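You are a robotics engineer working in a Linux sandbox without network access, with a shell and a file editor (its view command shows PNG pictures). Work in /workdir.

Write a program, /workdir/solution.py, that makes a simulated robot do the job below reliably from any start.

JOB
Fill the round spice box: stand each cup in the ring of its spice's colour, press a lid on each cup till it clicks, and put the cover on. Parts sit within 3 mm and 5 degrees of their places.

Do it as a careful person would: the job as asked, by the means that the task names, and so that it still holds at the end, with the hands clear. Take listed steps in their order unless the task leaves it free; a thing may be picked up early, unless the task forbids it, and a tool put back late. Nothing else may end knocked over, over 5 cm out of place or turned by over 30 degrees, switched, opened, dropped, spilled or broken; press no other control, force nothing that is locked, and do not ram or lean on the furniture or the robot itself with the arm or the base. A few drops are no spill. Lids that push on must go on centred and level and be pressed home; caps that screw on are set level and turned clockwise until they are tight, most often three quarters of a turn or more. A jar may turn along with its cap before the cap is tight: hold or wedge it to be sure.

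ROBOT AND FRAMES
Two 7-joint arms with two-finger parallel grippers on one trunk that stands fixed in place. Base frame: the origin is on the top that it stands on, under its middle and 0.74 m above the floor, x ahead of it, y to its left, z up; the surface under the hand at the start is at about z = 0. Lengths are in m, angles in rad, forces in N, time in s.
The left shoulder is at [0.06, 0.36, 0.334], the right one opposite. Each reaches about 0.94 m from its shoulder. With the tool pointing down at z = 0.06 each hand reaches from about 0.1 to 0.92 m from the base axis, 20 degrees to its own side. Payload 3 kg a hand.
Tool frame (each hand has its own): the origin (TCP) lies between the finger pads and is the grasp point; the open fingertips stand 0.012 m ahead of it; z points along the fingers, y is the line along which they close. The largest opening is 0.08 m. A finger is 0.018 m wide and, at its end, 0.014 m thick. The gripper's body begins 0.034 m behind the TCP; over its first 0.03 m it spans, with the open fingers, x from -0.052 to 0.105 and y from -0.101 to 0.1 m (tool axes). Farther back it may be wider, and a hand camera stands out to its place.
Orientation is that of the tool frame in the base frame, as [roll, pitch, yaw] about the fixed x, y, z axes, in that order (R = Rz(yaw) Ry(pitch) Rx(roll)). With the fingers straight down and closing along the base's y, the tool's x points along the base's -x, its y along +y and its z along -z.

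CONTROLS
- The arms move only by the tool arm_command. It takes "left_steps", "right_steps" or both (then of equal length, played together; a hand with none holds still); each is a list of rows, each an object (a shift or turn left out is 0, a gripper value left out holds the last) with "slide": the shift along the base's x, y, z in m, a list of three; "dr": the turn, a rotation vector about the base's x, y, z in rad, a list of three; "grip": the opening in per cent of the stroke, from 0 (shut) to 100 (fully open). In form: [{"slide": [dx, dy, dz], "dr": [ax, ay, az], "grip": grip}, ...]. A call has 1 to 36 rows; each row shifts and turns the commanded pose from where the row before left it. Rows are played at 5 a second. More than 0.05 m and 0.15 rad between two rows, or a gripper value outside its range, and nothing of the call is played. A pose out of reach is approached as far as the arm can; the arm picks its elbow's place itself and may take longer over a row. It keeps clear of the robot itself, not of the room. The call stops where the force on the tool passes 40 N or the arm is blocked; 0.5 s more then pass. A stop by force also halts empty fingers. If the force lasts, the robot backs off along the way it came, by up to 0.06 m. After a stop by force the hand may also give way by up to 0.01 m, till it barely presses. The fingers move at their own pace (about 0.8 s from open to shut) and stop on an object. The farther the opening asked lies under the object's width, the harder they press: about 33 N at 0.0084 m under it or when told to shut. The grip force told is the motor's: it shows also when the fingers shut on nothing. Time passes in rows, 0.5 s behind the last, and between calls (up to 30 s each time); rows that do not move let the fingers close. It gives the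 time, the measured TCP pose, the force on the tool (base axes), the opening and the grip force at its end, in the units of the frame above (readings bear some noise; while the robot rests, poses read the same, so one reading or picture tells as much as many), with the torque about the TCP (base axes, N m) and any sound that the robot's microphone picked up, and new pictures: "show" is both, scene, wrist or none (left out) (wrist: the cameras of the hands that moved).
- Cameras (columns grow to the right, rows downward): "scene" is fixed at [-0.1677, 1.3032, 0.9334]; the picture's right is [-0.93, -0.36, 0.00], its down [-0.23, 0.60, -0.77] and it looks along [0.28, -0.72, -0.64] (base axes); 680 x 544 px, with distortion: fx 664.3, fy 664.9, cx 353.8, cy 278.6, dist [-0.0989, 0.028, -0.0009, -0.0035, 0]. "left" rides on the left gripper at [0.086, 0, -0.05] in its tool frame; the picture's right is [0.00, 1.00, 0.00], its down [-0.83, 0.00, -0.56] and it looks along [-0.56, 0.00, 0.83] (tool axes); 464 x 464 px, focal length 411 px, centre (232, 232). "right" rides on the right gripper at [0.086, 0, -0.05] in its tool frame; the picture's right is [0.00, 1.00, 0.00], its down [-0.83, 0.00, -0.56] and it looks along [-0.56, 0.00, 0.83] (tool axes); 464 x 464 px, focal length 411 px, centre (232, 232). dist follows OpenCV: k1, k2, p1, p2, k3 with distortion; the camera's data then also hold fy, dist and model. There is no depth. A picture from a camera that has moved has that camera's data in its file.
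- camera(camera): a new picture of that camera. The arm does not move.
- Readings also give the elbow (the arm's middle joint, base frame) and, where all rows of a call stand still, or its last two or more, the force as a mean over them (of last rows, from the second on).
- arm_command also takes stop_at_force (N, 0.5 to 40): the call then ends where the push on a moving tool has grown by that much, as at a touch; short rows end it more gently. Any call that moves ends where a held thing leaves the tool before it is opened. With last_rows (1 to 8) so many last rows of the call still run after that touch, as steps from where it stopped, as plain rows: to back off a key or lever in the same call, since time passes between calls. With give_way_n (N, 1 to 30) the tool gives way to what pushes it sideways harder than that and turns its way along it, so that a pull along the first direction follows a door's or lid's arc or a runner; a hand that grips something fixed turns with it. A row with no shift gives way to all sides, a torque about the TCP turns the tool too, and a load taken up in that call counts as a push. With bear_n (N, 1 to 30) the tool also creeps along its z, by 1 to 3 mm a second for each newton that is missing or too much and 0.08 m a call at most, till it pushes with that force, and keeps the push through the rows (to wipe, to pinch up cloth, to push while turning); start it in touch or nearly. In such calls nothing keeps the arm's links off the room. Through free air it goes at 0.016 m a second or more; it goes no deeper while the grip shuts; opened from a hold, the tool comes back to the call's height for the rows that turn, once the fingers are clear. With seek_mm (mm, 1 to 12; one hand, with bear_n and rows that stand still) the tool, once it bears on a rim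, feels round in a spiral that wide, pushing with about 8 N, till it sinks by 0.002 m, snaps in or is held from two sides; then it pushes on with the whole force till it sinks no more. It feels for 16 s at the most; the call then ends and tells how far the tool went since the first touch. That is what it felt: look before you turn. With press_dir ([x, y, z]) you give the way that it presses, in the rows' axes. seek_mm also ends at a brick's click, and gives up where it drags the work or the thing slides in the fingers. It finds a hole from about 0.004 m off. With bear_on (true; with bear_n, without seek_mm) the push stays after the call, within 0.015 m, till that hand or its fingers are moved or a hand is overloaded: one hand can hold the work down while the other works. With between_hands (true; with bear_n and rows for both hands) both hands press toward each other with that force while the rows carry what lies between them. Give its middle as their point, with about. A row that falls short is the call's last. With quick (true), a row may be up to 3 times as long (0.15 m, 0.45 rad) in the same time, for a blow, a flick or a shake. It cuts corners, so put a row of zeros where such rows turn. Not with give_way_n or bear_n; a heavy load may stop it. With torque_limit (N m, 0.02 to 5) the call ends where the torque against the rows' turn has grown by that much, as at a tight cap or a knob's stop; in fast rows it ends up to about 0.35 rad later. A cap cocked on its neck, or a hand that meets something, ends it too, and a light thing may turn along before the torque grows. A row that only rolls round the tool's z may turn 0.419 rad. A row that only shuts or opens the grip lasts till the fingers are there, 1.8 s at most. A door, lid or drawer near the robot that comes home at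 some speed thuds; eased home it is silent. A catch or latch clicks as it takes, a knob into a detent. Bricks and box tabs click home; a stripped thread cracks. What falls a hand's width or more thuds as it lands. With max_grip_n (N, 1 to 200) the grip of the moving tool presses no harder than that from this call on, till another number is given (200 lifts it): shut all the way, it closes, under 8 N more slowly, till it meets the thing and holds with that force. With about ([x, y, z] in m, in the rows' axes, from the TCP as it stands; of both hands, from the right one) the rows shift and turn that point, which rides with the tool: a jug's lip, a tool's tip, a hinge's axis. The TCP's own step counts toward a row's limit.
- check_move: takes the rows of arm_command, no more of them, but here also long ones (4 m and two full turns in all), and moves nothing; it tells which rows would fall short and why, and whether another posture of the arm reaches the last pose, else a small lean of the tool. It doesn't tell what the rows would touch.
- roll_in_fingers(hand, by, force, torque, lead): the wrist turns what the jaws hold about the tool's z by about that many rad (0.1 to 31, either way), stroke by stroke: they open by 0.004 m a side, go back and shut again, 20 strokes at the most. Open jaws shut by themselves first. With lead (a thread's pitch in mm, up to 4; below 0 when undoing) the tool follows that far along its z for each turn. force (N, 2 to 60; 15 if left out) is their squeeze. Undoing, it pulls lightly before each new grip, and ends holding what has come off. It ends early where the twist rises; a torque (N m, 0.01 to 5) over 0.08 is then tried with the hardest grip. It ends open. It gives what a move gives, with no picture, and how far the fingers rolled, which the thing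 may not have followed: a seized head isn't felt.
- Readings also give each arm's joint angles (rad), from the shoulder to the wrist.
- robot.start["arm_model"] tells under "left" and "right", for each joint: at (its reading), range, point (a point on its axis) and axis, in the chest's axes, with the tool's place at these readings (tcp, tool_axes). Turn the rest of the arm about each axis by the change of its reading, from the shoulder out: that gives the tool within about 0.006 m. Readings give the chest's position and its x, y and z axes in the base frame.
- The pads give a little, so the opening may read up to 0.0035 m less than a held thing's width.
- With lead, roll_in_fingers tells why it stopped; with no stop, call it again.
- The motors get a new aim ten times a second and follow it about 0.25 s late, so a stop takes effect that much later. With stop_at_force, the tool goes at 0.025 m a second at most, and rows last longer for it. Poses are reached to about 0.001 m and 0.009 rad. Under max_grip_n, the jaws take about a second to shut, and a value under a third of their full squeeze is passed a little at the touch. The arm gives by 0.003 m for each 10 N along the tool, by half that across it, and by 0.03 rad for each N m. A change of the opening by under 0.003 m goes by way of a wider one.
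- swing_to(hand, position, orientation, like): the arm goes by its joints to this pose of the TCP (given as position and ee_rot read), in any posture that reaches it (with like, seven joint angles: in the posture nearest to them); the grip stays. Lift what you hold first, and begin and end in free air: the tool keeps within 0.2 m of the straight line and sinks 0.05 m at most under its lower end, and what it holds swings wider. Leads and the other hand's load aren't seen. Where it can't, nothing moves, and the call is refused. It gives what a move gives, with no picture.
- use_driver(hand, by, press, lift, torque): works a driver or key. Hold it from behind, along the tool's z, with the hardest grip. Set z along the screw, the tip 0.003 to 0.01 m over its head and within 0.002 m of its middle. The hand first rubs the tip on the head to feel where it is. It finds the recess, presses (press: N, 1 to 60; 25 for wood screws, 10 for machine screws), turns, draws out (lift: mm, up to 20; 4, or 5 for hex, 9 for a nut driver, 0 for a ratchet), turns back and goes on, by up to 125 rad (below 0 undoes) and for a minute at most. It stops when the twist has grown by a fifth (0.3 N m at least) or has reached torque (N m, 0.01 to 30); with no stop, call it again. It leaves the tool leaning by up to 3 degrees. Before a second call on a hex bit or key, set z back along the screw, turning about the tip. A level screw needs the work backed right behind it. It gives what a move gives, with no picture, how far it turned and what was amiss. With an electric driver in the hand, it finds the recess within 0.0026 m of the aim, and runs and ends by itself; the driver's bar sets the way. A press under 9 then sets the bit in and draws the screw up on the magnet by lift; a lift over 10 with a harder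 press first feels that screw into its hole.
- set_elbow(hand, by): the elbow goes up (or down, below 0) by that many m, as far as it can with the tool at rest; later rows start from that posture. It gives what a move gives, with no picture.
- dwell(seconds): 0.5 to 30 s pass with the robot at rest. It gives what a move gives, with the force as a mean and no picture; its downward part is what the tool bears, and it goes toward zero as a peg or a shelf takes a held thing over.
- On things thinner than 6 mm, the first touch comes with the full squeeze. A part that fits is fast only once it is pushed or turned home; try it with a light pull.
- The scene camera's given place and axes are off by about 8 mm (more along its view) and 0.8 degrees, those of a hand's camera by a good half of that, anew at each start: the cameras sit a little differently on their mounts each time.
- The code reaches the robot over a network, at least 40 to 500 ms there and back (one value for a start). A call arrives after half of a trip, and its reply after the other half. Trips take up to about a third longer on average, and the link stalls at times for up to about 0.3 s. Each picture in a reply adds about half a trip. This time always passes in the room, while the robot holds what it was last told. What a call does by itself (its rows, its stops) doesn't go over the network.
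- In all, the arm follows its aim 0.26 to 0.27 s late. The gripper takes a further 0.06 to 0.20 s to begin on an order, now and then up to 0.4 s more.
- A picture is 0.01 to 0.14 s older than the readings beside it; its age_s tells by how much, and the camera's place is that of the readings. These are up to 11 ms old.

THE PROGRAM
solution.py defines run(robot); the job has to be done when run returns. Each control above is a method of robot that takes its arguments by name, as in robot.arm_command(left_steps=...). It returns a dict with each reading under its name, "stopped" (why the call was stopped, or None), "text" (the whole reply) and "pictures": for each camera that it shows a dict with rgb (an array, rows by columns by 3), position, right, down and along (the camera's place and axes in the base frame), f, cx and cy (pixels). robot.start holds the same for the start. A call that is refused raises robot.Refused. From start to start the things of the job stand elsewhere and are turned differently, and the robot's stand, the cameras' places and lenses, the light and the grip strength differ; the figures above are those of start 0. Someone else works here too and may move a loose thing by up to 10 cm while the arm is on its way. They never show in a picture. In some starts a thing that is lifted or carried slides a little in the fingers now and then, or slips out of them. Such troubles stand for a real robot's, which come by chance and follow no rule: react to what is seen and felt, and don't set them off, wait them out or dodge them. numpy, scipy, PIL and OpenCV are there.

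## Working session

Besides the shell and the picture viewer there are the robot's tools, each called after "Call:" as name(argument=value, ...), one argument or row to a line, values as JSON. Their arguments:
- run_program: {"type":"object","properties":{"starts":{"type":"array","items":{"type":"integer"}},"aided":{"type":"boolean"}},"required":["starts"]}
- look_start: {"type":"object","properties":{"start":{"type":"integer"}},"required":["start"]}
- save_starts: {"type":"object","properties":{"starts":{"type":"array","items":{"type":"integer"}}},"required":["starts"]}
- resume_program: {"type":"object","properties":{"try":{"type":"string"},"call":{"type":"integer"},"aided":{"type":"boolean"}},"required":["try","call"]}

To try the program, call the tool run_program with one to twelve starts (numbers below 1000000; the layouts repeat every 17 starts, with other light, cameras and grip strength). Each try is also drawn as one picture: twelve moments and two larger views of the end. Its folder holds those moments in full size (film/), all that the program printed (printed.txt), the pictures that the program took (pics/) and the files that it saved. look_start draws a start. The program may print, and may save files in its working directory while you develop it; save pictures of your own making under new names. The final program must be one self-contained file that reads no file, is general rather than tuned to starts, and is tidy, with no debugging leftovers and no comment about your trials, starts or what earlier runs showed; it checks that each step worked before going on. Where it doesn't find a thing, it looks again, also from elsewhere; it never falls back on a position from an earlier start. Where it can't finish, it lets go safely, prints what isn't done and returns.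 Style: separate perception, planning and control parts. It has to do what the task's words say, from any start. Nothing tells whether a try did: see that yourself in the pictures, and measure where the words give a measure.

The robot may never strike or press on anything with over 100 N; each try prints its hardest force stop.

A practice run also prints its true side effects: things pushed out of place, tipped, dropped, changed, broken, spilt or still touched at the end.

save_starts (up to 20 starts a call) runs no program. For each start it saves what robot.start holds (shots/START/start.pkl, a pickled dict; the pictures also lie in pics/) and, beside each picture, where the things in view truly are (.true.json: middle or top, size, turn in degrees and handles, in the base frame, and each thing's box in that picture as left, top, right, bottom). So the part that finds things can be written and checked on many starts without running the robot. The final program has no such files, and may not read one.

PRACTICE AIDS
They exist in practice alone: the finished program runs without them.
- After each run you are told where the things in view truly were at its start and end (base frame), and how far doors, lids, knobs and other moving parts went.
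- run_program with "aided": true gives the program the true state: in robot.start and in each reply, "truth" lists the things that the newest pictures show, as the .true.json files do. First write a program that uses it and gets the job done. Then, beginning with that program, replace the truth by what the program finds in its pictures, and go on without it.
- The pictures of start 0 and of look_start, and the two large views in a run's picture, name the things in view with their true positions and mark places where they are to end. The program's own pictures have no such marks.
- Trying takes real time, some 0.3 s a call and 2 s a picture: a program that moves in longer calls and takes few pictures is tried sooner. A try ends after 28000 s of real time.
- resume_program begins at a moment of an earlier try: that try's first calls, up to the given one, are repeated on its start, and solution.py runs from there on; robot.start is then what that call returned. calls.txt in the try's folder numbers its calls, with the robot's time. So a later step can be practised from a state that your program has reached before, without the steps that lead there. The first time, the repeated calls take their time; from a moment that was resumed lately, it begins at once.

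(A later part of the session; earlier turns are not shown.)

```bash
cd /workdir && cat dev/src/d_measure.py; cat dev/plain.py; cat dev/rp.py
```

```text
# The circular edges of each thing: radius, height over its foot, and the half of the circle
# that shows (1: towards the camera, -1: away from it, 0: both).
EDGES = {
    "ring": ((0.0246, 0.0152, 0), (0.0262, 0.0171, 0), (0.0278, 0.0169, 0), (0.0234, 0.005, -1)),
    "cup": ((0.0207, 0.04, 0), (0.0219, 0.0394, 0), (0.0219, 0.0335, 1), (0.024, 0.0335, 1), (0.024, 0.0026, 1)),
    "lid": ((0.019, 0.012, 0), (0.0242, 0.012, 0), (0.0253, 0.0111, 1), (0.0253, 0.0005, 1)),
    "upturned cup": ((0.022, 0.04, 1), (0.024, 0.0378, 0), (0.024, 0.0065, 1)),
    "upturned lid": ((0.0226, 0.0115, 0), (0.0253, 0.012, 0), (0.019, 0.002, -1), (0.0253, 0.002, 1)),
    "cover": ((0.0938, 0.0296, 0), (0.1071, 0.0255, 0), (0.0144, 0.0539, -1), (0.0128, 0.0294, 1), (0.0146, 0.0414, 1)),
    "box": ((BOX_BORE, 0.0348, 0),),
}
EDGES["seated cup"] = EDGES["cup"] + 2 * EDGES["cup"][:1]  # the rim counts most: the ring's edges resemble the others
POOR_SCORE, FAIR_SCORE, SURE_SCORE = 0.2, 0.4, 0.52
FALLEN_SCORE, SEATED_SCORE, CONCLUSIVE_SCORE = 0.4, 0.45, 0.48
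UPSIDE_DOWN_DOUBT = 0.05
UPTURNED_LEAD = {"cup": 0.08, "lid": 0.0}  # by so much the upturned outline must suit a picture better
SURE_TRUST, CERTAIN = 0.75, 99  # a part whose sightings sum to less than the first may be something else
BOX_BONUS = 0.08  # in the box a fallen part is partly hidden, and nothing else is like it
# A held part may shift across the fingers, along their closing line and along its own axis, and it may lean.
HOLD_SPREAD = np.array([0.001, 0.0015, 0.0015, 0.015])
HOLD_DOUBT = np.array([0.002, np.inf, 0.0014, 0.035])  # a picture doesn't tell smaller changes than these


def axes_round(axis, towards):
    """Rows x, y and z of a round thing with this axis, with y turned towards a direction."""
    across = unit(np.cross(axis, towards + 1e-9))
    return np.stack([across, np.cross(across, axis), axis], -2)


def outline_of(kind, foot, axis, eye):
    """Points on the edges of a round thing that an eye sees, from its foot, and the edges' directions there."""
    frame, points, tangents = axes_round(axis, eye - foot), [], []
    for radius, height, half in EDGES[kind]:
        outward = heading(np.linspace(0, 2 * np.pi, 72 if radius < 0.05 else 200, endpoint=False)) @ frame
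        outward = outward[half * (outward @ (eye - foot) - radius) >= 0]
        points.append(radius * outward + height * axis)
        tangents.append(np.cross(axis, outward))
    radius, off_axis = SHAPES["cup"].radius, frame[1] @ (eye - foot)
    if kind == "cup" and off_axis > 2 * radius:
        for side in np.arcsin(radius / off_axis) * np.array([1, -1]) + (0, np.pi):
            points.append(radius * heading(side) @ frame + np.linspace(0.004, 0.03, 20)[:, None] * axis)
            tangents.append(np.tile(axis, (20, 1)))
    return np.vstack(points), np.vstack(tangents)


def in_plain_sight(points, eye, cylinders):
    """Which points no upright cylinder hides from the eye."""
    clear = np.ones(len(points), bool)
    for x, y, radius, top, *bore in cylinders:
        run = (eye - points)[:, :2] * (np.clip(top - points[:, 2], 0, None) / (eye[2] - points[:, 2]))[:, None]
        start = points[:, :2] - (x, y)
        if bore:
            clear &= np.linalg.norm(start + run, axis=1) < bore[0]
        else:
            share = np.clip(-(start * run).sum(1) / ((run ** 2).sum(1) + 1e-12), 0, 1)
            clear &= (np.linalg.norm(start + share[:, None] * run, axis=1) > radius) | (points[:, 2] > top)
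    return clear


def at_pixels(image, pixels, interpolation=cv2.INTER_LINEAR):
    return cv2.remap(image, np.float32(pixels).clip(-9, 9999), None, interpolation)


def edge_agreement(view, points, tangents, edges=None, counted=None):
    """For rows of outlines (n, m, 3): how well the picture's edges run along each (up to 1)."""
    pixels = view.project(points)
    x, y = np.moveaxis(view.project(points + 1e-4 * tangents) - pixels, -1, 0)
    edges = at_pixels(view.edges if edges is None else edges, pixels)
    along = (edges[..., 0] * (y * y - x * x) - edges[..., 1] * 2 * x * y) / (x * x + y * y + 1e-12)
    return np.average(along, 1, counted)


@dataclass
class Fix:
    """A measured place, how well the edges agree with it, and the share of them that showed."""
    foot: np.ndarray
    score: float
    shown: float


def agreement_map(view, kind, foot, reach, step, cylinders):
    """A grid of feet round this one, how well an upright thing on each suits the picture, and how much of it shows."""
    points, tangents = outline_of(kind, foot, UP, view.position)
    seen = in_plain_sight(foot + points, view.position, cylinders) & view.shows(foot + points)
    feet = level_grid(foot, reach, step)
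    if seen.sum() < 30:
        return feet, np.zeros(feet.shape[:2]), 0.0
    scores = edge_agreement(view, feet.reshape(-1, 1, 3) + points[seen], tangents[seen])
    return feet, scores.reshape(feet.shape[:2]), seen.mean()


def locate(view, kind, foot, reach, cylinders=()):
    """The exact place of an upright thing that stands within reach of this foot, at its height."""
    step = view.pixel_size(foot)
    for half, step in ((reach, step), (step, step / 5)):
        feet, scores, shown = agreement_map(view, kind, foot, half, step, cylinders)
        foot = feet.reshape(-1, 3)[scores.argmax()] if shown else foot
    return Fix(foot, scores.max(), shown)


def seen_upturned(view, part, reach):
    """A cup or a lid on the table as a fallen part, if the picture shows it upside down; else None."""
    if part.kind not in UPTURNED_LEAD:
        return None
    upright, upturned = (locate(view, kind, part.foot, reach) for kind in (part.kind, "upturned " + part.kind))
    note("upturned?", upright, upturned)
    if upturned.score < max(upright.score + UPTURNED_LEAD[part.kind], FAIR_SCORE):
        return None
    return replace(part, foot=upturned.foot + SHAPES[part.kind].height * UP, trust=CERTAIN, fallen=True, axis=-UP)


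def fit_hold(view, grip, reach, seed):
    """The change of the grip, within this reach, with which the part's outline suits the picture best, and a score."""
    (position, rotation), height = view.tool, SHAPES[grip.kind].height
    top, frame, change = grip.foot + height * grip.axis, grip.frame, np.zeros(4)

    def misfit(changes, edges, points, tangents):
        tilt = turn(1, changes[3] - change[3]) @ rotation.T
        outlines = position + (top + changes[:3].T[:, None] @ frame) @ rotation.T + points @ tilt
        doubt = 0.035 * np.tanh((changes.T / HOLD_SPREAD) ** 2).sum(1)
        return doubt - edge_agreement(view, outlines, tangents @ tilt, edges)

    swarm = np.random.default_rng(seed).normal(0, 0.4, (300, 4)).clip(-1, 1) * reach
    for edges in (view.edges + cv2.GaussianBlur(view.edges, (0, 0), 3), view.edges):
        found = grip.changed(change)
        points, tangents = outline_of(grip.kind, found.foot, found.axis, (view.position - position) @ rotation)
        seen = view.shows(position + (found.foot + points) @ rotation.T)
        if seen.sum() < 30:
            return change, 0.0
        fit = differential_evolution(
            misfit, np.outer(reach, (-1, 1)), (edges, points[seen] - height * found.axis, tangents[seen]), "rand1bin",
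            maxiter=40, init=swarm, tol=0, mutation=(0.3, 0.7), recombination=0.9, seed=seed, polish=False,
            vectorized=True, updating="deferred")
        swarm, change = fit.population[np.argsort(fit.population_energies)[:80]], fit.x
    return change, -fit.fun


def locate_held(view, grip):
    """How a part really sits between the fingers, and a score. The search widens until it is found."""
    change, score = np.zeros(4), 0.0
    for seed, (across, along, lean) in enumerate(((0.001, 0.002, 0.03), (0.001, 0.008, 0.03), (0.0015, 0.008, 0.15),
                                                  (0.0015, 0.012, 0.3), (0.006, 0.012, 0.15), (0.012, 0.012, 0.3))):
        trial = fit_hold(view, grip, np.array([across, 0.002, along, lean]), seed)
        if trial[1] > score + 0.03 * seed:
            change, score = trial
        if score > SURE_SCORE:
            break
    return grip.changed(change * (np.abs(change) > HOLD_DOUBT)), score


def update_parts(scene, view, half):
    """Bring the parts on the table up to date with what a picture shows so far round its middle."""
    sighted = [part for part in find_parts(view, view.aim(), half) if scene.is_credible(part)]
    for part in [part for part in scene.parts if not part.fallen]:
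        same = [other for other in sighted if (other.kind, other.spice) == (part.kind, part.spice)
                and np.linalg.norm(other.foot - part.foot) < 0.025]
        fix = locate(view, part.kind, same[0].foot if same else part.foot, 0.006, scene.cylinders(but=part))
        if same:
            sighted.remove(same[0])
            part.foot, part.trust = fix.foot, part.trust + same[0].trust
        elif fix.shown > 0.85 and fix.score < FAIR_SCORE and np.abs(part.foot - view.aim()).max() < half:
            scene.parts.remove(part)
    scene.parts += sighted


def box_outlines(box):
    """For what is uppermost in each ring, and for the wall: its kind, its foot and what may hide it."""
    uppermost = {"empty": ("ring", 0), "cup": ("seated cup", SHAPES["cup"].seat), "lid": ("lid", SHAPES["lid"].seat)}
    rings = [(kind, box.ring(i) + height * UP, box.cylinders(but=i))
             for i in range(7) for kind, height in [uppermost[box.state(i)]]]
    return rings + [("box", box.centre, box.cylinders()[1:])]


def best_box_nearby(view, box):
    """The box shifted and turned a little, so that all its edges together suit the picture best."""
    step, reach, yaws = 0.0005, 0.005, np.linspace(-0.05, 0.05, 15)
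    shifts, votes = level_grid(np.zeros(3), reach, step), 0
    for kind, foot, around in box_outlines(box):
        feet, scores, shown = agreement_map(view, kind, foot, reach + 0.0035, step, around)
        cells = (box.centre + (turn(2, yaws) @ (foot - box.centre))[:, None, None] + shifts - feet[0, 0]) / step
        scores = cv2.GaussianBlur(scores, (3, 3), 0.6)
        votes = votes + shown * ndimage.map_coordinates(scores, [cells[..., 1], cells[..., 0]], order=1)
    votes = votes - 40 * (np.linalg.norm(shifts, axis=2) + RING_SPACING * np.abs(yaws)[:, None, None])
    yaw, *cell = np.unravel_index(votes.argmax(), votes.shape)
    return replace(box, centre=box.centre + shifts[tuple(cell)], yaw=box.yaw + yaws[yaw])


def confirm_box(view, box):
    """The box where a close picture shows it; None if it isn't about at its place."""
    box = best_box_nearby(view, box)
    fixes = [locate(view, kind, foot, 0.0008, around) for kind, foot, around in box_outlines(box)]
    weights = np.array([fix.shown if fix.shown > 0.25 else 0 for fix in fixes])
    if weights.sum() < 0.5 or np.average([fix.score for fix in fixes], 0, weights) < FAIR_SCORE:
        return None
    shift = np.average([fix.foot - foot for fix, (_, foot, _) in zip(fixes, box_outlines(box))], 0, weights)
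    return replace(box, centre=box.centre + shift)


def locate_seat(view, box, kind, ring):
    """Where a part's foot belongs, by the ring or the cup that it goes onto if that shows well."""
    seat = box.seat(kind, ring)
    below, foot, around = box_outlines(box)[ring]
    fix = locate(view, below, foot, 0.0008, around)
    note("seat", fix, (fix.foot - foot) * 1e3)
    return np.r_[fix.foot[:2], seat[2]] if kind != "cover" and fix.score > FAIR_SCORE and fix.shown > 0.3 else seat


def is_in_place(view, box, kind, ring):
    """Whether the picture shows the part on its seat, rather than what was there before."""
    around = box.cylinders(but=ring)
    now = locate(view, kind, box.seat(kind, ring), 0.003, around)
    before = locate(view, "cup", box.seat("cup", ring), 0.002, around).score if kind == "lid" else 0
    note("seated", now, (now.foot - box.seat(kind, ring)) * 1e3, round(before, 2))
    return now.score > max(FAIR_SCORE, before)


def locate_box(view, box):
    """The box at or near its last place; None if the picture doesn't show it."""
    found = confirm_box(view, box)
    rough = None if found else find_box(view, box, view.aim(), 0.22)
    return confirm_box(view, rough[1]) if rough else found


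def calibrate(views, box):
    """The corrections of the cameras' places that make their pictures of the empty box agree.

    Gives them with the box as they show it; None if no corrections do that.
    """
    values = np.r_[np.zeros(12), box.centre[:2], box.yaw]

    def apply(values):
        for view in views:
            view.correct(values[:12].reshape(2, 6)[HANDS.index(view.hand)])
        return replace(box, centre=np.r_[values[12:14], 0], yaw=values[14])

    def misses(values, sightings):
        trial = apply(values)
        return np.concatenate([view.project(trial.ring(i) + RING_HEIGHT * UP) - pixel for view, i, pixel in sightings]
                              + [0.3 * values[:12] / np.tile(np.repeat((0.005, 0.008), 3), 2)])

    for reach in (0.004, 0.002, 0.0015):
        sightings, placed_box = [], apply(values)
        for view in views:
            rough = find_box(view, placed_box, placed_box.centre, 0.125) if reach > 0.003 else (0, placed_box)
            rings = box_outlines(rough[1])[:7] if rough else []
            fixes = [locate(view, kind, foot, reach, around) for kind, foot, around in rings]
            sightings += [(view, i, view.project(fix.foot + RING_HEIGHT * UP))
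                          for i, fix in enumerate(fixes) if fix.score > FAIR_SCORE and fix.shown > 0.7]
        if any(sum(view.hand == hand for view, *_ in sightings) < 14 for hand in HANDS):
            return None
        fit = least_squares(misses, values, loss="soft_l1", f_scale=0.4, x_scale=1e-3, args=(sightings,))
        values = fit.x
    if np.percentile(np.abs(fit.fun[:-12]), 90) > 1.5:
        return None
    return dict(zip(HANDS, values[:12].reshape(2, 6))), apply(values)


# The edges of a part however it lies: as in EDGES, and the range in which they show, as the
# sine of the eye's elevation over the part's own level.
FALLEN_EDGES = {
    "cup": ((0.0207, 0.04, 0, 0.1, 1), (0.024, 0.0335, 1, 0.3, 1), (0.024, 0.0026, 1, 0.1, 1),
            (0.0219, 0.0394, 1, -0.8, 0.1), (0.0218, 0, 0, -0.7, 0.1), (0.024, 0.0026, 0, -1, -0.6),
            (0.024, 0.0335, 1, -1, -0.6)),
    "lid": ((0.019, 0.012, 0, 0.1, 1), (0.025, 0.0115, -1, 0.1, 1), (0.025, 0.0115, 1, -1, 1),
            (0.0253, 0.0005, 1, -1, 1), (0.0253, 0.0005, -1, -1, 0), (0.0226, 0.0005, 0, -1, -0.6),
            (0.019, 0.01, -1, -1, -0.6)),
    "cover": tuple((*edge, -1, 1) for edge in EDGES["cover"]),
}


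def edge_table(kind, count):
    """Points from a part's foot (y towards the eye), the edge's direction at each, and the range in which it shows."""
    shape, angles = SHAPES[kind], (np.arange(count) + 0.5) * 2 * np.pi / count
    rows = [(*(radius * heading(angle) + height * UP), *heading(angle + np.pi / 2), *shows)
            for radius, height, half, *shows in FALLEN_EDGES[kind] for angle in angles if half * np.sin(angle) >= 0]
    if kind != "cover":
        flanks = np.linspace(0, 0.85 * shape.height, round(count * shape.height / 0.13) + 2)[1:-1]
        rows += [(*(shape.radius * heading(angle) + height * UP), *UP, -0.9, 0.9)
                 for height in flanks for angle in (0.1, np.pi - 0.1)]
    return np.array(rows)


def unexplained_edges(view, scene):
    """The picture's edges, with those of the known things toned down."""
    weight = np.ones(view.edges.shape[:2], np.float32)
    for kind, foot, around in box_outlines(scene.box) + [(part.kind, part.foot, []) for part in scene.parts]:
        points = foot + outline_of(kind, foot, UP, view.position)[0]
        for pixel in view.project(points[in_plain_sight(points, view.position, around)]).clip(-9, 9999):
            cv2.circle(weight, pixel.round().astype(int).tolist(), 2, 0.3, -1)
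    return view.edges * weight[..., None]


def betters_nearby(points, scores):
    """For each point, how many in the same small cube have a higher score."""
    cubes = np.floor(points / 0.015) @ [1e6, 1e3, 1]
    order = np.lexsort((-scores, cubes))
    return (np.arange(len(order)) - np.searchsorted(cubes[order], cubes[order]))[np.argsort(order)]


class FallenPartSearch:
    """Finds a part that may lie any way round: many random poses, of which the best climb to better ones."""

    def __init__(self, views, scene, kind, spot, reach):
        self.views, self.scene, self.kind, self.spot, self.reach = views, scene, kind, spot * LEVEL, reach
        self.cylinders, self.random = scene.box.cylinders() + scene.part_cylinders(), np.random.default_rng()
        self.grid = level_grid(self.spot, reach + 0.12, 0.001)
        self.relief = 0.003 * sum(cylinder_distance(self.grid + z * UP, self.cylinders) < -0.002
                                  for z in np.arange(0, 0.05, 0.003))
        self.horizons = [self.horizon(view) for view in views]
        self.new_edges = [unexplained_edges(view, scene) for view in views]
        seated = [Part("lid", scene.box.seat("lid", ring)) for ring in scene.box.lidded]
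        self.known = np.array([scene.box.centre - UP] + [part.middle for part in scene.parts + seated])

    def ground(self, points):
        """The height of the known things under these points."""
        cells = ((points - self.grid[0, 0]) / 0.001).astype(int).clip(0, len(self.grid) - 1)
        return self.relief[cells[..., 1], cells[..., 0]]

    def horizon(self, view):
        """For each pixel the height under which the known things hide what lies on its ray."""
        rays = view.rays()
        heights = np.zeros(rays.shape[:2], np.float32)
        for z in np.arange(0, 0.05, 0.003):
            heights[self.ground(view.position + rays * (z - view.position[2]) / rays[..., 2:]) > z + 0.002] = z
        return heights

    def plausibility(self, middles, axes):
        """Below 0 for a part that would be sunk in the table or in other things; a little less when upside down."""
        solid = {"cup": 0.018, "lid": -0.004, "cover": 0.0}[self.kind]
        sunk = np.maximum.reduce([half_height(self.kind, axes[:, 2]) - middles[:, 2],
                                  solid - cylinder_distance(middles, self.cylinders),
                                  0.012 - cdist(middles, self.known).min(1)])
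        return UPSIDE_DOWN_DOUBT * np.minimum(axes[:, 2], 0) - 100 * np.clip(sunk - 0.002, 0, None)

    def agreement(self, middles, axes, view, edges, horizon, table):
        """How well one picture's edges suit a part in each of these poses; hidden edges count less against it."""
        sight = unit(view.position - middles)
        frames, elevation = axes_round(axes, sight), (sight * axes).sum(1, keepdims=True)
        points = middles[:, None] + (table[:, :3] - SHAPES[self.kind].height / 2 * UP) @ frames
        facing = (elevation >= table[:, 6]) & (elevation <= table[:, 7])
        shown = facing & (points[..., 2] >= at_pixels(horizon, view.project(points), cv2.INTER_NEAREST))
        agreement = edge_agreement(view, points, table[:, 3:6] @ frames, edges, shown + 1e-6)
        return agreement * shown.sum(1) * 2 / (shown.sum(1) + facing.sum(1))

    def scores(self, middles, axes, pictures, table):
        batches = np.array_split(np.arange(len(axes)), len(axes) // 1000 + 1)
        return self.plausibility(middles, axes) + np.concatenate([
            np.mean([self.agreement(middles[batch], axes[batch], *picture, table)
                     for picture in zip(self.views, pictures, self.horizons)], 0) for batch in batches])

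    def resting_height(self, middles, axes):
        """Of the middle of a part that is let down, turned like this, onto the table or what stands there."""
        shape = SHAPES[self.kind]
        rim = (shape.radius - 0.002) * heading(np.arange(10) * np.pi / 5)
        top = (0.026 if self.kind == "cover" else shape.height) * UP
        body = np.vstack([rim + top] + {"cup": [rim, rim / 2], "lid": [rim, rim / 2 + top], "cover": []}[self.kind])
        points = middles[:, None] * LEVEL + (body - shape.height / 2 * UP) @ axes_round(axes, UP)
        return np.maximum((self.ground(points) - points[..., 2]).max(1), half_height(self.kind, axes[:, 2]))

    def shaken(self, poses, spread):
        """Poses (middle and axis) after a random step that moves the part's rim by about so much."""
        steps = self.random.normal(0, spread, (2, len(poses), 3))
        return poses[:, :3] + steps[0], unit(poses[:, 3:6] + steps[1] / SHAPES[self.kind].radius)

    def guesses(self, count):
        """Random poses round the spot that have settled a little, as a fallen part does."""
        upright = 10 if self.kind == "cover" else self.random.choice([0, 0, 0, 4], (count, 1))
        axes = unit(self.random.normal(0, 1, (count, 3)) + upright * UP)
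        offsets = np.sqrt(self.random.random((count, 1))) * heading(self.random.uniform(0, 2 * np.pi, count))
        poses = np.c_[self.spot + self.reach * offsets + UP, axes]
        for _ in range(12):
            middles, axes = self.shaken(poses, 0.003)
            middles[:, 2] = self.resting_height(middles, axes)
            poses = np.where(middles[:, 2:] < poses[:, 2:3], np.c_[middles, axes], poses)
        in_box = np.linalg.norm(poses[:, :2] - self.scene.box.centre[:2], axis=1) < BOX_RADIUS + 0.01
        poses[:, 2] += in_box * 0.017 * self.random.random(count) ** 3
        return poses[poses[:, 2] < 0.057 + SHAPES[self.kind].height / 2]

    def climb(self, middles, axes, pictures, table, keep, spreads):
        """So many of these poses, good and spread out, bettered by random steps of these sizes (mm); the best first."""
        scores = self.scores(middles, axes, pictures, table)
        order = np.argsort(0.02 * np.log1p(betters_nearby(middles, scores)) - scores)
        poses = np.c_[middles, axes, scores][order[:keep]]
        for spread in np.repeat(spreads, 6):
            middles, axes = self.shaken(poses, spread / 1000)
            trials = np.c_[middles, axes, self.scores(middles, axes, pictures, table)]
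            poses = np.where(trials[:, 6:] > poses[:, 6:], trials, poses)
        poses = poses[np.argsort(-poses[:, 6])]
        return poses[:, :3], poses[:, 3:6], poses[0, 6]

    def polish(self, middle, axis):
        """The exact pose near this one, either way up. Its trust is its mean score by all edges and by new ones."""
        middles, axes = np.repeat([(middle, axis), (middle, -axis)], 30, 0).transpose(1, 0, 2)
        table, all_edges = edge_table(self.kind, 60), [view.edges for view in self.views]
        middles, axes, score = self.climb(middles, axes, all_edges, table, 60, (2, 1.5, 1, 1, 0.5, 0.3, 0.2))
        in_box = np.linalg.norm(middles[0] - self.scene.box.centre) < BOX_RADIUS
        bonus = BOX_BONUS * in_box - UPSIDE_DOWN_DOUBT * min(axes[0, 2], 0)
        trust = (score + self.scores(middles[:1], axes[:1], self.new_edges, table)[0]) / 2 + bonus
        return Part(self.kind, middles[0] - SHAPES[self.kind].height / 2 * axes[0], "", trust, True, axes[0])

    def on_seats(self):
        """The poses that suit the pictures best at the seats near the spot that lack such a part."""
        seats = [self.scene.box.seat(self.kind, ring) for ring in self.scene.box.lacking(self.kind)]
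        return [self.polish(Part(self.kind, seat).middle, UP)
                for seat in seats if np.linalg.norm(seat - self.spot) < self.reach]

    def find(self):
        """The likeliest such part round the spot."""
        soft = [2 * cv2.GaussianBlur(edges, (0, 0), 2.5) for edges in self.new_edges]
        mixed = [(a + b) / 2 for a, b in zip(self.new_edges, soft)]
        middles, axes = np.hsplit(np.vstack([self.guesses(100000) for _ in range(3 if self.reach > 0.1 else 1)]), 2)
        for pictures, points, keep, spreads in ((soft, 12, 12000, (3, 2)), (soft, 12, 4000, (2.5, 2, 1.5, 1.5)),
                                                (mixed, 18, 1500, (2, 1.5, 1.5, 1, 1, 1, 0.7)),
                                                (self.new_edges, 36, 200, (1.5, 1, 1, 0.7, 0.7, 0.5, 0.5, 0.3))):
            middles, axes, _ = self.climb(middles, axes, pictures, edge_table(self.kind, points), keep, spreads)
        return max([self.polish(middles[0], axes[0])] + self.on_seats(), key=lambda part: part.trust)


def seat_taken_by(part, box, clicked):
    """The ring in which a fallen part has come to sit as it should; None if there is none."""
    limits = {"cup": (0.003, 0.15), "lid": (0.004, 0.2) if clicked else (0.0015, 0.06), "cover": (0.002, 0.018)}
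    height, tilt = limits[part.kind]
    for ring in box.lacking(part.kind):
        off = part.foot - box.seat(part.kind, ring)
        belongs = part.kind != "cup" or part.spice == box.spices[ring]
        if belongs and np.linalg.norm(off[:2]) < 0.005 and off[2] < height and part.axis[2] > np.cos(tilt):
            return ring
    return None
exec(open('/workdir/dev/rp.py').read())
import json
class Plain:
    def __init__(s,d):
        s.f={int(f.split('/')[-1].split('_')[0]):f for f in glob.glob(f'/workdir/runs/{d}/pics/*.json') if 'scene' not in f and '/000' not in f}
        s.n=sorted(s.f); s.corr={h:np.zeros(6) for h in HANDS}
    def view(s,n,opening=0.08):
        f=s.f[n]; j={k:(np.array(v) if isinstance(v,list) else v) for k,v in json.load(open(f)).items()}; h=f[:-5].split('_')[-1]
        j['rgb']=cv2.imread(f[:-4]+'png')[...,::-1]
        A=Rotation.from_matrix(np.column_stack([j[k] for k in('right','down','along')])).as_matrix()
        c,sn=np.cos(CAMERA_LEAN),np.sin(CAMERA_LEAN); R=A@np.array([[0,1,0],[-c,0,-sn],[-sn,0,c]])
        return View(h,j,(j['position']-R@CAMERA_PLACE,R),opening,s.corr[h])
    def im(s,n,k=1): return cv2.resize(cv2.imread(s.f[n][:-4]+'png'),None,fx=k,fy=k,interpolation=cv2.INTER_CUBIC)
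    def calibrate(s):
        vs=[s.view(n) for n in s.n[:24]]
        found=[x for v in vs[:12] if (x:=find_box(v,Box(np.zeros(3),0.),v.aim(),.33))]
        s.corr,s.box=calibrate(vs[12:],max(found,key=lambda x:x[0])[1])
exec(open('/workdir/dev/load.py').read())
def note(*a): pass
class Run:
    def __init__(s,d):
        d=(glob.glob(f'/workdir/runs/{d}')+glob.glob(f'/workdir/runs/{d}*'))[0]; D=pickle.load(open(d+'/spy.pkl','rb')); s.pics,s.log=D['pics'],D['log']
    def rgb(s,i): return cv2.imdecode(s.pics[i]['pic']['rgb'],1)
    def view(s,i,corr=None):
        p=s.pics[i]; return View(p['hand'],dict(p['pic'],rgb=s.rgb(i)),p['tool'],p['opening'],p['corr'] if corr is None else corr)
    def scene(s,i):
        p=s.pics[i]; import copy; return Scene(p['box'] and Box(**copy.deepcopy(p['box'])),[Part(**q) for q in p['parts']])
    def load(s,i): return s.pics[i]['load'] and Grip(**s.pics[i]['load'])
    def truth(s,i,name=''): return [t for t in s.pics[i]['truth'] or [] if name in t['name']]
    def im(s,i,k=1): return cv2.resize(s.rgb(i)[...,::-1],None,fx=k,fy=k,interpolation=cv2.INTER_CUBIC)
def draw(im,v,kind,foot,axis=UP,col=(0,0,255),cyl=()):
    k=im.shape[0]/464; pts,_=outline_of(kind,foot,axis,v.position); pts=foot+pts; pts=pts[in_plain_sight(pts,v.position,cyl)]
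    for u in v.project(pts):
        if abs(u).max()<2000: cv2.circle(im,tuple(np.round((u+.5)*k-.5).astype(int).tolist()),1 if k>1.5 else 0,col,-1)
    return im
def sheet(ims,cols,f='/workdir/dev/a.png'):
    ims=list(ims); ims+=[np.zeros_like(ims[0])]*(-len(ims)%cols); cv2.imwrite(f,np.vstack([np.hstack(ims[i:i+cols]) for i in range(0,len(ims),cols)]))
def show(R,a,b,name='xx'):
    for i in range(a-1,b):
        n,k,r=R.log[i]
        if n in('camera','dwell'): print(i+1,n); continue
        h='left' if 'left_steps' in k or k.get('hand')=='left' else 'right'
        st=k.get(h+'_steps')
        print(i+1,n[:5],h,r.get('time_s'),len(st) if st else '', st and np.round(np.sum([s.get('slide',[0,0,0]) for s in st],0),4), r.get(h+'_position'),r.get(h+'_ee_rot'),r.get(h+'_wrist_force'),r.get(h+'_opening'),r.get(h+'_joint angles'),(r.get('stopped') or '')[:70],r.get('heard') or '',[(t['centre'],t['tilt']) for t in r.get('truth') or [] if name in t['name'] and np.linalg.norm(np.array(t['centre'])-r[h+'_position'])<0.16][:8])
```

```bash
cd /workdir && sed -n 1,250p dev/src/g_job.py
```

```text
# ======================================================================================
# The job
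# ======================================================================================

SAFE_HEIGHT = 0.42
# Bearing and reach from the arm's base of each spot that the survey looks at, the camera's distance and its slant.
SURVEY_VIEWS = {hand: [(side * bearing, 0.325, 0.56, -0.06) for bearing in (outmost, 0.3, -0.35, -1.05)]
                + [(side * bearing, 0.54, 0.5, 0.1) for bearing in (-0.5, 0.3)]
                for hand, side, outmost in (("left", 1, 1.1), ("right", -1, 0.85))}
# Distance, slant, yaw and sideways aim of the pictures of the box by which a camera is calibrated.
CALIBRATION_VIEWS = ((0.3, 0.0, 0.7, 0.0), (0.2, 0.6, -0.6, 0.03), (0.22, 0.3, 0.6, -0.04),
                     (0.19, 0.6, 1.8, -0.03), (0.22, 0.3, 3.0, 0.04), (0.2, 0.5, 4.2, 0.0))
ENTRY = {"cup": 0.017, "lid": 0.011, "cover": 0.013}  # over its seat, a part is lined up at this height
PLAY = {"cup": 0.002, "lid": 0.0015, "cover": 0.0025}  # the radius of the spiral that works it in
LID_FORCE = 12
ATTEMPTS, ROUNDS, MOST_SEARCHES = 8, 4, 16


class Setback(Exception):
    """A step didn't go as planned; the job looks again and tries anew."""


class OutOfReach(Setback):
    """No part that would do can be taken for now."""


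class Blocked(Setback):
    """The load doesn't get down onto its seat."""


def first_of(results):
    """The first result that is something; the later ones aren't worked out."""
    return next(filter(None, results), None)


def hands_near(spot):
    return sorted(HANDS, key=lambda hand: np.linalg.norm(spot - SHOULDER * MIRROR[hand]))


class Job:
    def __init__(self, robot):
        self.arms, self.planner, self.scene = Arms(robot), Planner(), Scene()
        self.load = None     # the grip on the part that a hand holds
        self.lost_at = None  # where a part has just gone missing
        self.failed = []     # the stances from which a part wasn't got
        self.searches = 0    # of the whole table

    # ---- getting about

    def grip_of(self, hand):
        return self.load if self.load and self.load.hand == hand else None

    def follow(self, hand, goal):
        """Take one arm to a posture. False if there is no way or the robot refuses it."""
        if self.arms.refusals > 3:  # the robot finds no way out of this posture; a step up gives it another one
            self.arms.slide(hand, [self.arms.pose(hand)[0] + 0.03 * UP], stop_at_force=GUARD_FORCE)
        start, other_arm = self.arms.joints(hand), self.arms.joints(OTHER[hand])
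        route = self.planner.route(hand, start, goal, other_arm, self.grip_of(hand))
        for posture in route or []:
            arrived = self.arms.swing(hand, posture)
            self.check_load()
            if not arrived:
                return False
        return route is not None

    def park(self, hand):
        goal = self.planner.waiting_posture(hand, self.grip_of(hand))
        return np.abs(self.arms.joints(hand) - goal).max() < 0.2 or self.follow(hand, goal)

    def travel(self, hand, goal):
        self.park(OTHER[hand])
        return self.follow(hand, goal)

    def rise(self, hand):
        """Go up from wherever the hand is low, to a height at which it can travel."""
        position, rotation = self.arms.pose(hand)
        lowest = self.load.foot_at((position, rotation))[2] if self.grip_of(hand) else position[2] - 0.015
        if lowest < LOOSE_HEIGHT + TRAVEL_MARGIN:
            self.arms.slide(hand, way_up(position, rotation)[1:], stop_at_force=15)

    # ---- looking

    def look(self, hand, target, distance, slant, yaws):
        """A picture of a spot; None if the hand can't get to such a view."""
        if self.grip_of(hand):
            return None
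        for posture in self.planner.viewpoints(hand, target, distance, slant, yaws, self.arms.joints(hand)):
            if self.travel(hand, posture):
                if self.arms.opening(hand) < FULL_OPENING - 0.003:
                    self.arms.set_opening(hand, FULL_OPENING)
                return self.arms.picture(hand)
        return None

    def look_from_above(self, spot, distance):
        return first_of(self.look(hand, spot, distance, slant, ANY_YAW[::3])
                        for hand in hands_near(spot) for slant in (0.1, 0.4))

    def survey(self, swivel=0.0):
        """Pictures of the whole table from high up."""
        views = []
        for hand, rounds in SURVEY_VIEWS.items():
            base = SHOULDER * MIRROR[hand] * LEVEL
            for bearing, reach, height, slant in rounds:
                views.append(self.look(hand, base + reach * heading(bearing + swivel), height, slant,
                                       bearing + swivel + np.array([0, -0.2, 0.2])))
        return [view for view in views if view]

    def read_survey(self, views):
        self.scene.parts = []
        for view in views:
            view.correct(self.arms.corrections[view.hand])
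            update_parts(self.scene, view, 0.33)
        self.scene.forget_doubles(SURE_TRUST)
        self.planner.set_clutter(clutter_heights(views, self.scene.cylinders() + list(STAND)))

    def sight_box(self, views):
        known = self.scene.box or Box(np.zeros(3), 0.0)
        found = [sighting for view in views if (sighting := find_box(view, known, view.aim(), 0.33))]
        if found:
            self.scene.box = max(found, key=lambda sighting: sighting[0])[1]
        return bool(found)

    def calibrate_cameras(self):
        """A hand that is too far off for a view takes it from another side, or leans its camera towards the box."""
        views = []
        for hand in HANDS:
            for distance, slant, yaw, aside in CALIBRATION_VIEWS:
                yaw = yaw * MIRROR[hand][1]
                aim = self.scene.box.centre + RING_HEIGHT * UP + aside * heading(yaw + np.pi / 2)
                choices = [(slant, yaw + np.linspace(-0.5, 0.5, 5))]
                choices += [(slant - more, ANY_YAW[::2]) for more in (0, 0.3, 0.6, 0.9)]
                views.append(first_of(self.look(hand, aim, distance, *choice) for choice in choices))
        result = calibrate([view for view in views if view], self.scene.box)
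        if result:
            self.arms.corrections, self.scene.box = result
        return bool(result)

    def get_to_know_the_table(self):
        for hand in HANDS:
            position = self.arms.pose(hand)[0]
            self.arms.slide(hand, [np.r_[position[:2], max(position[2], SAFE_HEIGHT)]], step=0.04)
        for swivel in (0.0, 0.3, -0.3):
            views = self.survey(swivel)
            if self.sight_box(views):
                self.read_survey(views)
                if self.calibrate_cameras():
                    self.read_survey(views)
                    return True
        return False

    def look_round(self, spot, distance):
        """Pictures of a spot from above and from up to three sides."""
        views = [self.look_from_above(spot, distance)]
        for yaw in (1.05, -1.05, np.pi):
            views.append(first_of(self.look(hand, spot, distance, slant, yaw + np.linspace(-0.7, 0.7, 5))
                                  for slant in (0.6, 0.35) for hand in hands_near(spot)))
        return [view for view in views if view]

    def look_for_fallen(self, kind, spice, areas):
        """Search these areas, in their order, for a part that lies any way round."""
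        found = []
        for spot, reach in areas:
            views = self.look_round(spot + 0.025 * UP, 0.33 if kind == "cover" else 0.28)
            if len(views) > 1:
                self.scene.box = locate_box(views[0], self.scene.box) or self.scene.box
                found.append(replace(FallenPartSearch(views, self.scene, kind, spot, reach).find(), spice=spice))
                note("fallen?", found[-1], found[-1].middle, found[-1].axis, found[-1].trust)
                if found[-1].trust > CONCLUSIVE_SCORE:
                    break
        part = max(found, key=lambda part: part.trust, default=None)
        if part and part.trust > FALLEN_SCORE:
            ring = seat_taken_by(part, self.scene.box, self.arms.clicks)
            if ring is None:
                self.scene.parts.append(replace(part, trust=CERTAIN))
            elif part.trust > SEATED_SCORE:
                self.scene.box = self.scene.box.with_part(kind, ring)

    def is_missing(self, kind, spice):
        """Whether fewer such parts are known than are needed. What stands among the clutter may only look like one."""
        box, parts = self.scene.box, self.scene.matching(kind, spice)
        known = sum(part.trust > SURE_TRUST and not self.planner.is_cluttered(part.foot) for part in parts)
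        return known < sum(kind != "cup" or box.spices[ring] == spice for ring in box.lacking(kind))

    def search(self, kind, spice):
        """Look for a part that is missing: where it was last, then all over the table, then among fallen things."""
        lost_at, self.lost_at = self.lost_at, None
        view = lost_at is not None and self.look_from_above(lost_at * LEVEL, 0.4)
        if view:
            update_parts(self.scene, view, 0.25)
            note("looked", *[p for p in self.scene.parts if np.linalg.norm(p.foot - view.aim()) < 0.15])
        if not self.is_missing(kind, spice) or self.searches >= MOST_SEARCHES:
            return
        self.searches += 1
        views = self.survey(self.planner.random.choice([0.0, 0.2]))
        self.scene.parts = [part for part in self.scene.parts if (part.kind, part.fallen) != (kind, True)]
        for view in views:
            update_parts(self.scene, view, 0.33)
        self.scene.forget_doubles()
        if self.is_missing(kind, spice):
            sure = replace(self.scene, parts=[part for part in self.scene.parts if part.trust > SURE_TRUST])
            heights = clutter_heights(views, sure.cylinders() + list(STAND))
            spots = new_spots(heights, self.planner.heights)
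            note("new spots", *spots)
            self.look_for_fallen(kind, spice, search_areas(kind, self.scene.box, lost_at, spots))
            if self.is_missing(kind, spice):  # it may have been taken for clutter
                self.planner.set_clutter(np.minimum(heights, self.planner.heights))

    def find_box_again(self):
        view = self.look_from_above(self.scene.box.centre, 0.4)
        if not (view and self.sight_box([view])) and not self.sight_box(self.survey()):
            raise Setback("the box isn't to be seen")
        view = self.look_from_above(self.scene.box.centre, 0.26)
        self.scene.box = (view and locate_box(view, self.scene.box)) or self.scene.box

    # ---- taking a part

    def lose(self, part, reason):
        self.scene.remove(part)
        if not part.fallen:
            self.scene.refuted.append(part)
        self.lost_at = part.foot
        raise Setback(reason)

    def check_load(self):
        if self.load and self.arms.opening(self.load.hand) < self.load.width - 0.005:
            self.lost_at, self.load = self.load.foot_at(self.arms.pose(self.load.hand)), None
            raise Setback("it has left the fingers")

    def measure_load(self, view):
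        if not self.load.askew:
            grip, score = locate_held(view, self.load)
            note("held", (grip.foot - self.load.foot) * 1e3, round(grip.lean - self.load.lean, 3), round(score, 2))
            self.load = grip if score > FAIR_SCORE else self.load

    def pick_up(self, kind, spice, ring):
        """Take a part that would do. Gives the stance on which it is to be brought down."""
        joints = {hand: self.arms.joints(hand) for hand in HANDS}
        for part in self.scene.matching(kind, spice)[:3]:
            for take, put in chain([] if part.fallen else self.planner.transfers(part, self.scene, ring, joints),
                                   self.planner.rescues(part, self.scene, joints, self.failed)):
                note("take", part, take, put)
                if self.travel(take.grip.hand, take.high):
                    self.failed.append(take)
                    self.grasp(part, take)
                    self.failed.pop()
                    return put
        raise OutOfReach("none is found within reach")
```

```bash
cd /workdir && sed -n 250,600p dev/src/g_job.py
```

```text
    def check_place(self, view, part, reach, least_score):
        """Where the picture shows the part, which should still stand about where it was seen."""
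        fix = locate(view, part.kind, part.foot, reach)
        note("place", fix, (fix.foot - part.foot) * 1e3)
        if fix.score < least_score:
            self.lose(part, "it isn't where it was seen")
        return fix.foot

    def lined_up(self, part, stance):
        """The stance moved to where a picture from above the part shows it."""
        view = self.arms.picture(stance.grip.hand)
        upturned = seen_upturned(view, part, 0.008)
        if upturned:
            self.scene.remove(part)
            self.scene.parts.append(upturned)
            raise Setback("it lies upside down")
        part.foot = self.check_place(view, part, 0.008, FAIR_SCORE)
        update_parts(self.scene, view, 0.15)
        if part.kind == "cup" and spice_in(view, part.foot) not in (part.spice, None):
            self.lose(part, "it holds another spice")
        shift = np.linalg.norm((part.foot - stance.foot)[:2])
        stance = replace(stance, foot=part.foot + stance.foot[2] * UP)
        if shift > 0.012 or not self.planner.still_fits(stance, self.scene, part):
            raise Setback("things aren't placed as they were")
        return stance

    def descend(self, part, stance):
        """Bring the open fingers down round a part, with a look at each stage of the way if it stands upright."""
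        hand = stance.grip.hand
        low, rotation = stance.grip.tool_poses(stance.foot + 0.004 * UP, stance.yaw)
        for point, least_score in zip(way_up(low, rotation)[1::-1], (0.33, POOR_SCORE)):
            if not self.arms.slide(hand, [point], rotation, stop_at_force=GUARD_FORCE):
                self.lose(part, "the fingers met something on the way down")
            camera_height = (point + rotation @ CAMERA_PLACE - part.middle)[2]
            if not part.fallen and camera_height > 0.025:  # from lower down the camera sees it edge-on
                self.check_place(self.arms.picture(hand), part, 0.002, least_score)
        self.arms.bring_foot(stance.grip, stance.foot)
        note("at grasp", (stance.grip.foot_at(self.arms.pose(hand)) - stance.foot) * 1e3)

    def grasp(self, part, stance):
        hand = stance.grip.hand
        self.arms.set_opening(hand, stance.opening)
        self.descend(part, stance if part.fallen else self.lined_up(part, stance))
        self.arms.set_opening(hand, 0)
        note("closed", self.arms.opening(hand))
        grip = stance.grip.taken(part, self.arms.pose(hand))
        if abs(self.arms.opening(hand) - grip.width) > (0.004 if part.fallen else 0.003):
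            self.arms.set_opening(hand, stance.opening)
            self.lose(part, "the fingers didn't close on it")
        self.load, self.arms.clicks = grip, 0
        self.scene.remove(part)
        way = way_up(*self.arms.pose(hand))[1:]
        if part.fallen:  # it may be wedged, and a quick pull would take the box along
            self.arms.slide(hand, [way.pop(0)], step=2 * CREEP)
        self.arms.slide(hand, way)
        self.check_load()

    # ---- bringing it down

    def lower(self, foot, yaw, entry):
        """Bring the load down until it is lined up at this height over a spot. False if it meets something."""
        low, rotation = self.load.tool_poses(foot, yaw)
        way = [way_up(low, rotation)[1], low + entry * UP]
        free = (self.arms.slide(self.load.hand, way, rotation, stop_at_force=GUARD_FORCE)
                and self.arms.bring_foot(self.load, foot + entry * UP))
        self.check_load()
        return free

    def let_go(self):
        grip, self.load = self.load, None
        self.arms.set_opening(grip.hand, open_to_release(grip))
        self.arms.slide(grip.hand, way_up(*self.arms.pose(grip.hand))[1:], stop_at_force=GUARD_FORCE)

    def set_down(self, stance, spice):
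        """Stand the load on the table."""
        hand, kind = self.load.hand, self.load.kind
        view = self.arms.picture(hand)
        self.measure_load(view)
        update_parts(self.scene, view.past(self.load), 0.15)
        if not self.planner.still_fits(stance, self.scene):
            raise Setback("the spot for it isn't free")
        free = self.lower(stance.foot, stance.yaw, 0.005)
        self.arms.push_down(hand, 0.008, TOUCH_FORCE)
        foot = self.load.foot_at(self.arms.pose(hand)) * LEVEL
        if self.load.askew or not free:
            self.lost_at = foot
        else:
            self.scene.parts.append(Part(kind, foot, spice, trust=CERTAIN))
        self.let_go()

    def find_seat(self, view, stance, ring):
        """Where the load's foot is to go, by a picture from above the seat."""
        kind, view = self.load.kind, view.past(self.load)
        box = locate_box(view, self.scene.box)
        if box is None:
            self.find_box_again()
            raise Setback("the box has been moved")
        self.scene.box, seat = box, locate_seat(view, box, kind, ring)
        note("box", (seat - stance.foot) * 1e3)
        if (np.linalg.norm(seat - stance.foot) > 0.012 or abs(self.load.lean - stance.grip.lean) > 0.1
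                or not self.planner.seat_stances(self.load, self.scene, ring, np.array([stance.yaw]))):
            raise Setback("the box or the hold isn't as planned")
        return seat

    def push_home(self, seat):
        """Push the load down on its seat and work it in where it catches.

        A lid is home when it clicks, a cup when it stops at the right depth. The cover may rest
        on one side and yet seem deep enough, so it is always worked in.
        """
        hand, kind, aim = self.load.hand, self.load.kind, seat

        def miss():
            return aim - self.load.foot_at(self.arms.pose(hand))

        for attempt, force in enumerate(TOUCH_FORCE * np.array([1, 1, 1.5, 3.0])):
            if attempt:
                self.arms.work_in(hand, miss() * LEVEL, PLAY[kind])
                note("worked", -miss() * 1e3, self.arms.force(hand))
                aim = aim + 0.0005 * (self.arms.force(hand) * LEVEL).clip(-2, 2)
            touched = self.arms.push_down(hand, max(-miss()[2], 0) + 0.004, force)
            self.check_load()
            note("pushed", (self.load.foot_at(self.arms.pose(hand)) - seat) * 1e3, self.arms.clicks, self.arms.force(hand), touched)
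            if kind == "lid" and self.arms.clicks:
                self.arms.push_down(hand, 0.006, LID_FORCE)
                return True
            if kind != "lid" and touched and abs(miss()[2]) < 0.004 and (kind == "cup" or attempt):
                return True
        return False

    def check_seated(self, hand, kind, ring):
        """Count the part as fitted if pictures show it on its seat. It takes several to see the cover's tilt."""
        if kind == "cover":
            return self.look_for_fallen(kind, "", search_areas(kind, self.scene.box))
        box = self.scene.box.with_part(kind, ring)
        more_views = (self.look_from_above(box.ring(ring), distance) for distance in (0.18, 0.25))
        view = first_of(view for view in chain([self.arms.picture(hand)], more_views)
                        if view and is_in_place(view, box, kind, ring))
        if view:
            self.scene.box = confirm_box(view, box) or box

    def seat(self, stance, ring):
        """Put the load in its place, let go, and look whether it has stayed there."""
        hand, kind = self.load.hand, self.load.kind
        view = self.arms.picture(hand)
        self.measure_load(view)
        seat = self.find_seat(view, stance, ring)
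        if not self.lower(seat, stance.yaw, ENTRY[kind]):
            raise Blocked("it met something on the way down")
        note("entry", (self.load.foot_at(self.arms.pose(hand)) - seat) * 1e3)
        if not self.push_home(seat):
            raise Blocked("it didn't go home")
        self.let_go()
        self.check_seated(hand, kind, ring)
        if ring in self.scene.box.lacking(kind):
            self.lost_at = seat
            raise Setback("it isn't to be seen in its place")

    def carry_to(self, stances):
        """Take the load to the first of these stances that the arm gets to."""
        for stance in stances:
            if self.travel(self.load.hand, stance.high):
                return stance
        raise Setback("there is no way on with it")

    def ways_on(self, ring=None):
        """Stances for the load: over its seat in this ring if it can get there, else over the table."""
        if ring is not None:
            yield from self.planner.to_seat(self.load, self.scene, ring, self.arms.joints(self.load.hand))
        yield from self.planner.to_table(self.load, self.scene, self.arms.joints(self.load.hand), self.load.hand)

    def recover(self, name, setback):
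        print(f"{name}: {setback}")
        for hand in HANDS:
            self.rise(hand)

    def put_aside(self, spice):
        """Stand any load on the table; with no way there, let it down where it is."""
        for _ in range(3):
            try:
                if self.load:
                    self.set_down(self.carry_to(self.ways_on()), spice)
            except Setback as setback:
                self.recover("putting it aside", setback)
        if self.load:
            height = self.load.foot_at(self.arms.pose(self.load.hand))[2]
            self.arms.push_down(self.load.hand, height + 0.003, TOUCH_FORCE)
            self.let_go()

    # ---- the job as a whole

    def fit(self, kind, ring):
        """Bring the part that belongs in this ring, or on the box, to its seat. It ends with empty hands."""
        spice = self.scene.box.spices[ring] if kind == "cup" else ""
        blocked = 0
        for _ in range(ATTEMPTS):
            try:
                if not self.load and (self.lost_at is not None or not self.scene.matching(kind, spice)):
                    self.search(kind, spice)
                if ring not in self.scene.box.lacking(kind):
                    return
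                planned = [] if self.load else [self.pick_up(kind, spice, ring)]
                stance = self.carry_to(chain(planned, self.ways_on(ring)))
                if stance.on_box:
                    return self.seat(stance, ring)
                self.set_down(stance, spice)
            except Setback as setback:
                self.recover(f"{spice} {kind}".strip(), setback)
                blocked += isinstance(setback, Blocked)
                if isinstance(setback, OutOfReach) or blocked > 1:
                    break
        self.put_aside(spice)

    def fill_box(self):
        """Cups, lids, cover. A part that can't be fitted now gets another turn after the others of its kind."""
        for kind in SHAPES:
            for again in range(ROUNDS):
                if again and self.scene.box.lacking(kind):
                    self.lost_at = self.scene.box.centre
                for ring in self.scene.box.lacking(kind):
                    self.fit(kind, ring)
            if self.scene.box.lacking(kind):
                return

    def report(self):
        box = self.scene.box
        if box is None or not box.spices:
            return "Not done: the box wasn't found, so nothing was moved."
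        undone = [f"the {box.spices[ring]} {kind}" for kind in ("cup", "lid") for ring in box.lacking(kind)]
        return "Done." if box.covered else f"Not fitted: {', '.join(undone + ['the cover'])}."

    def work(self):
        if self.get_to_know_the_table():
            self.fill_box()
        for hand in HANDS:
            self.park(hand)
        print(self.report())


def run(robot):
    Job(robot).work()
```

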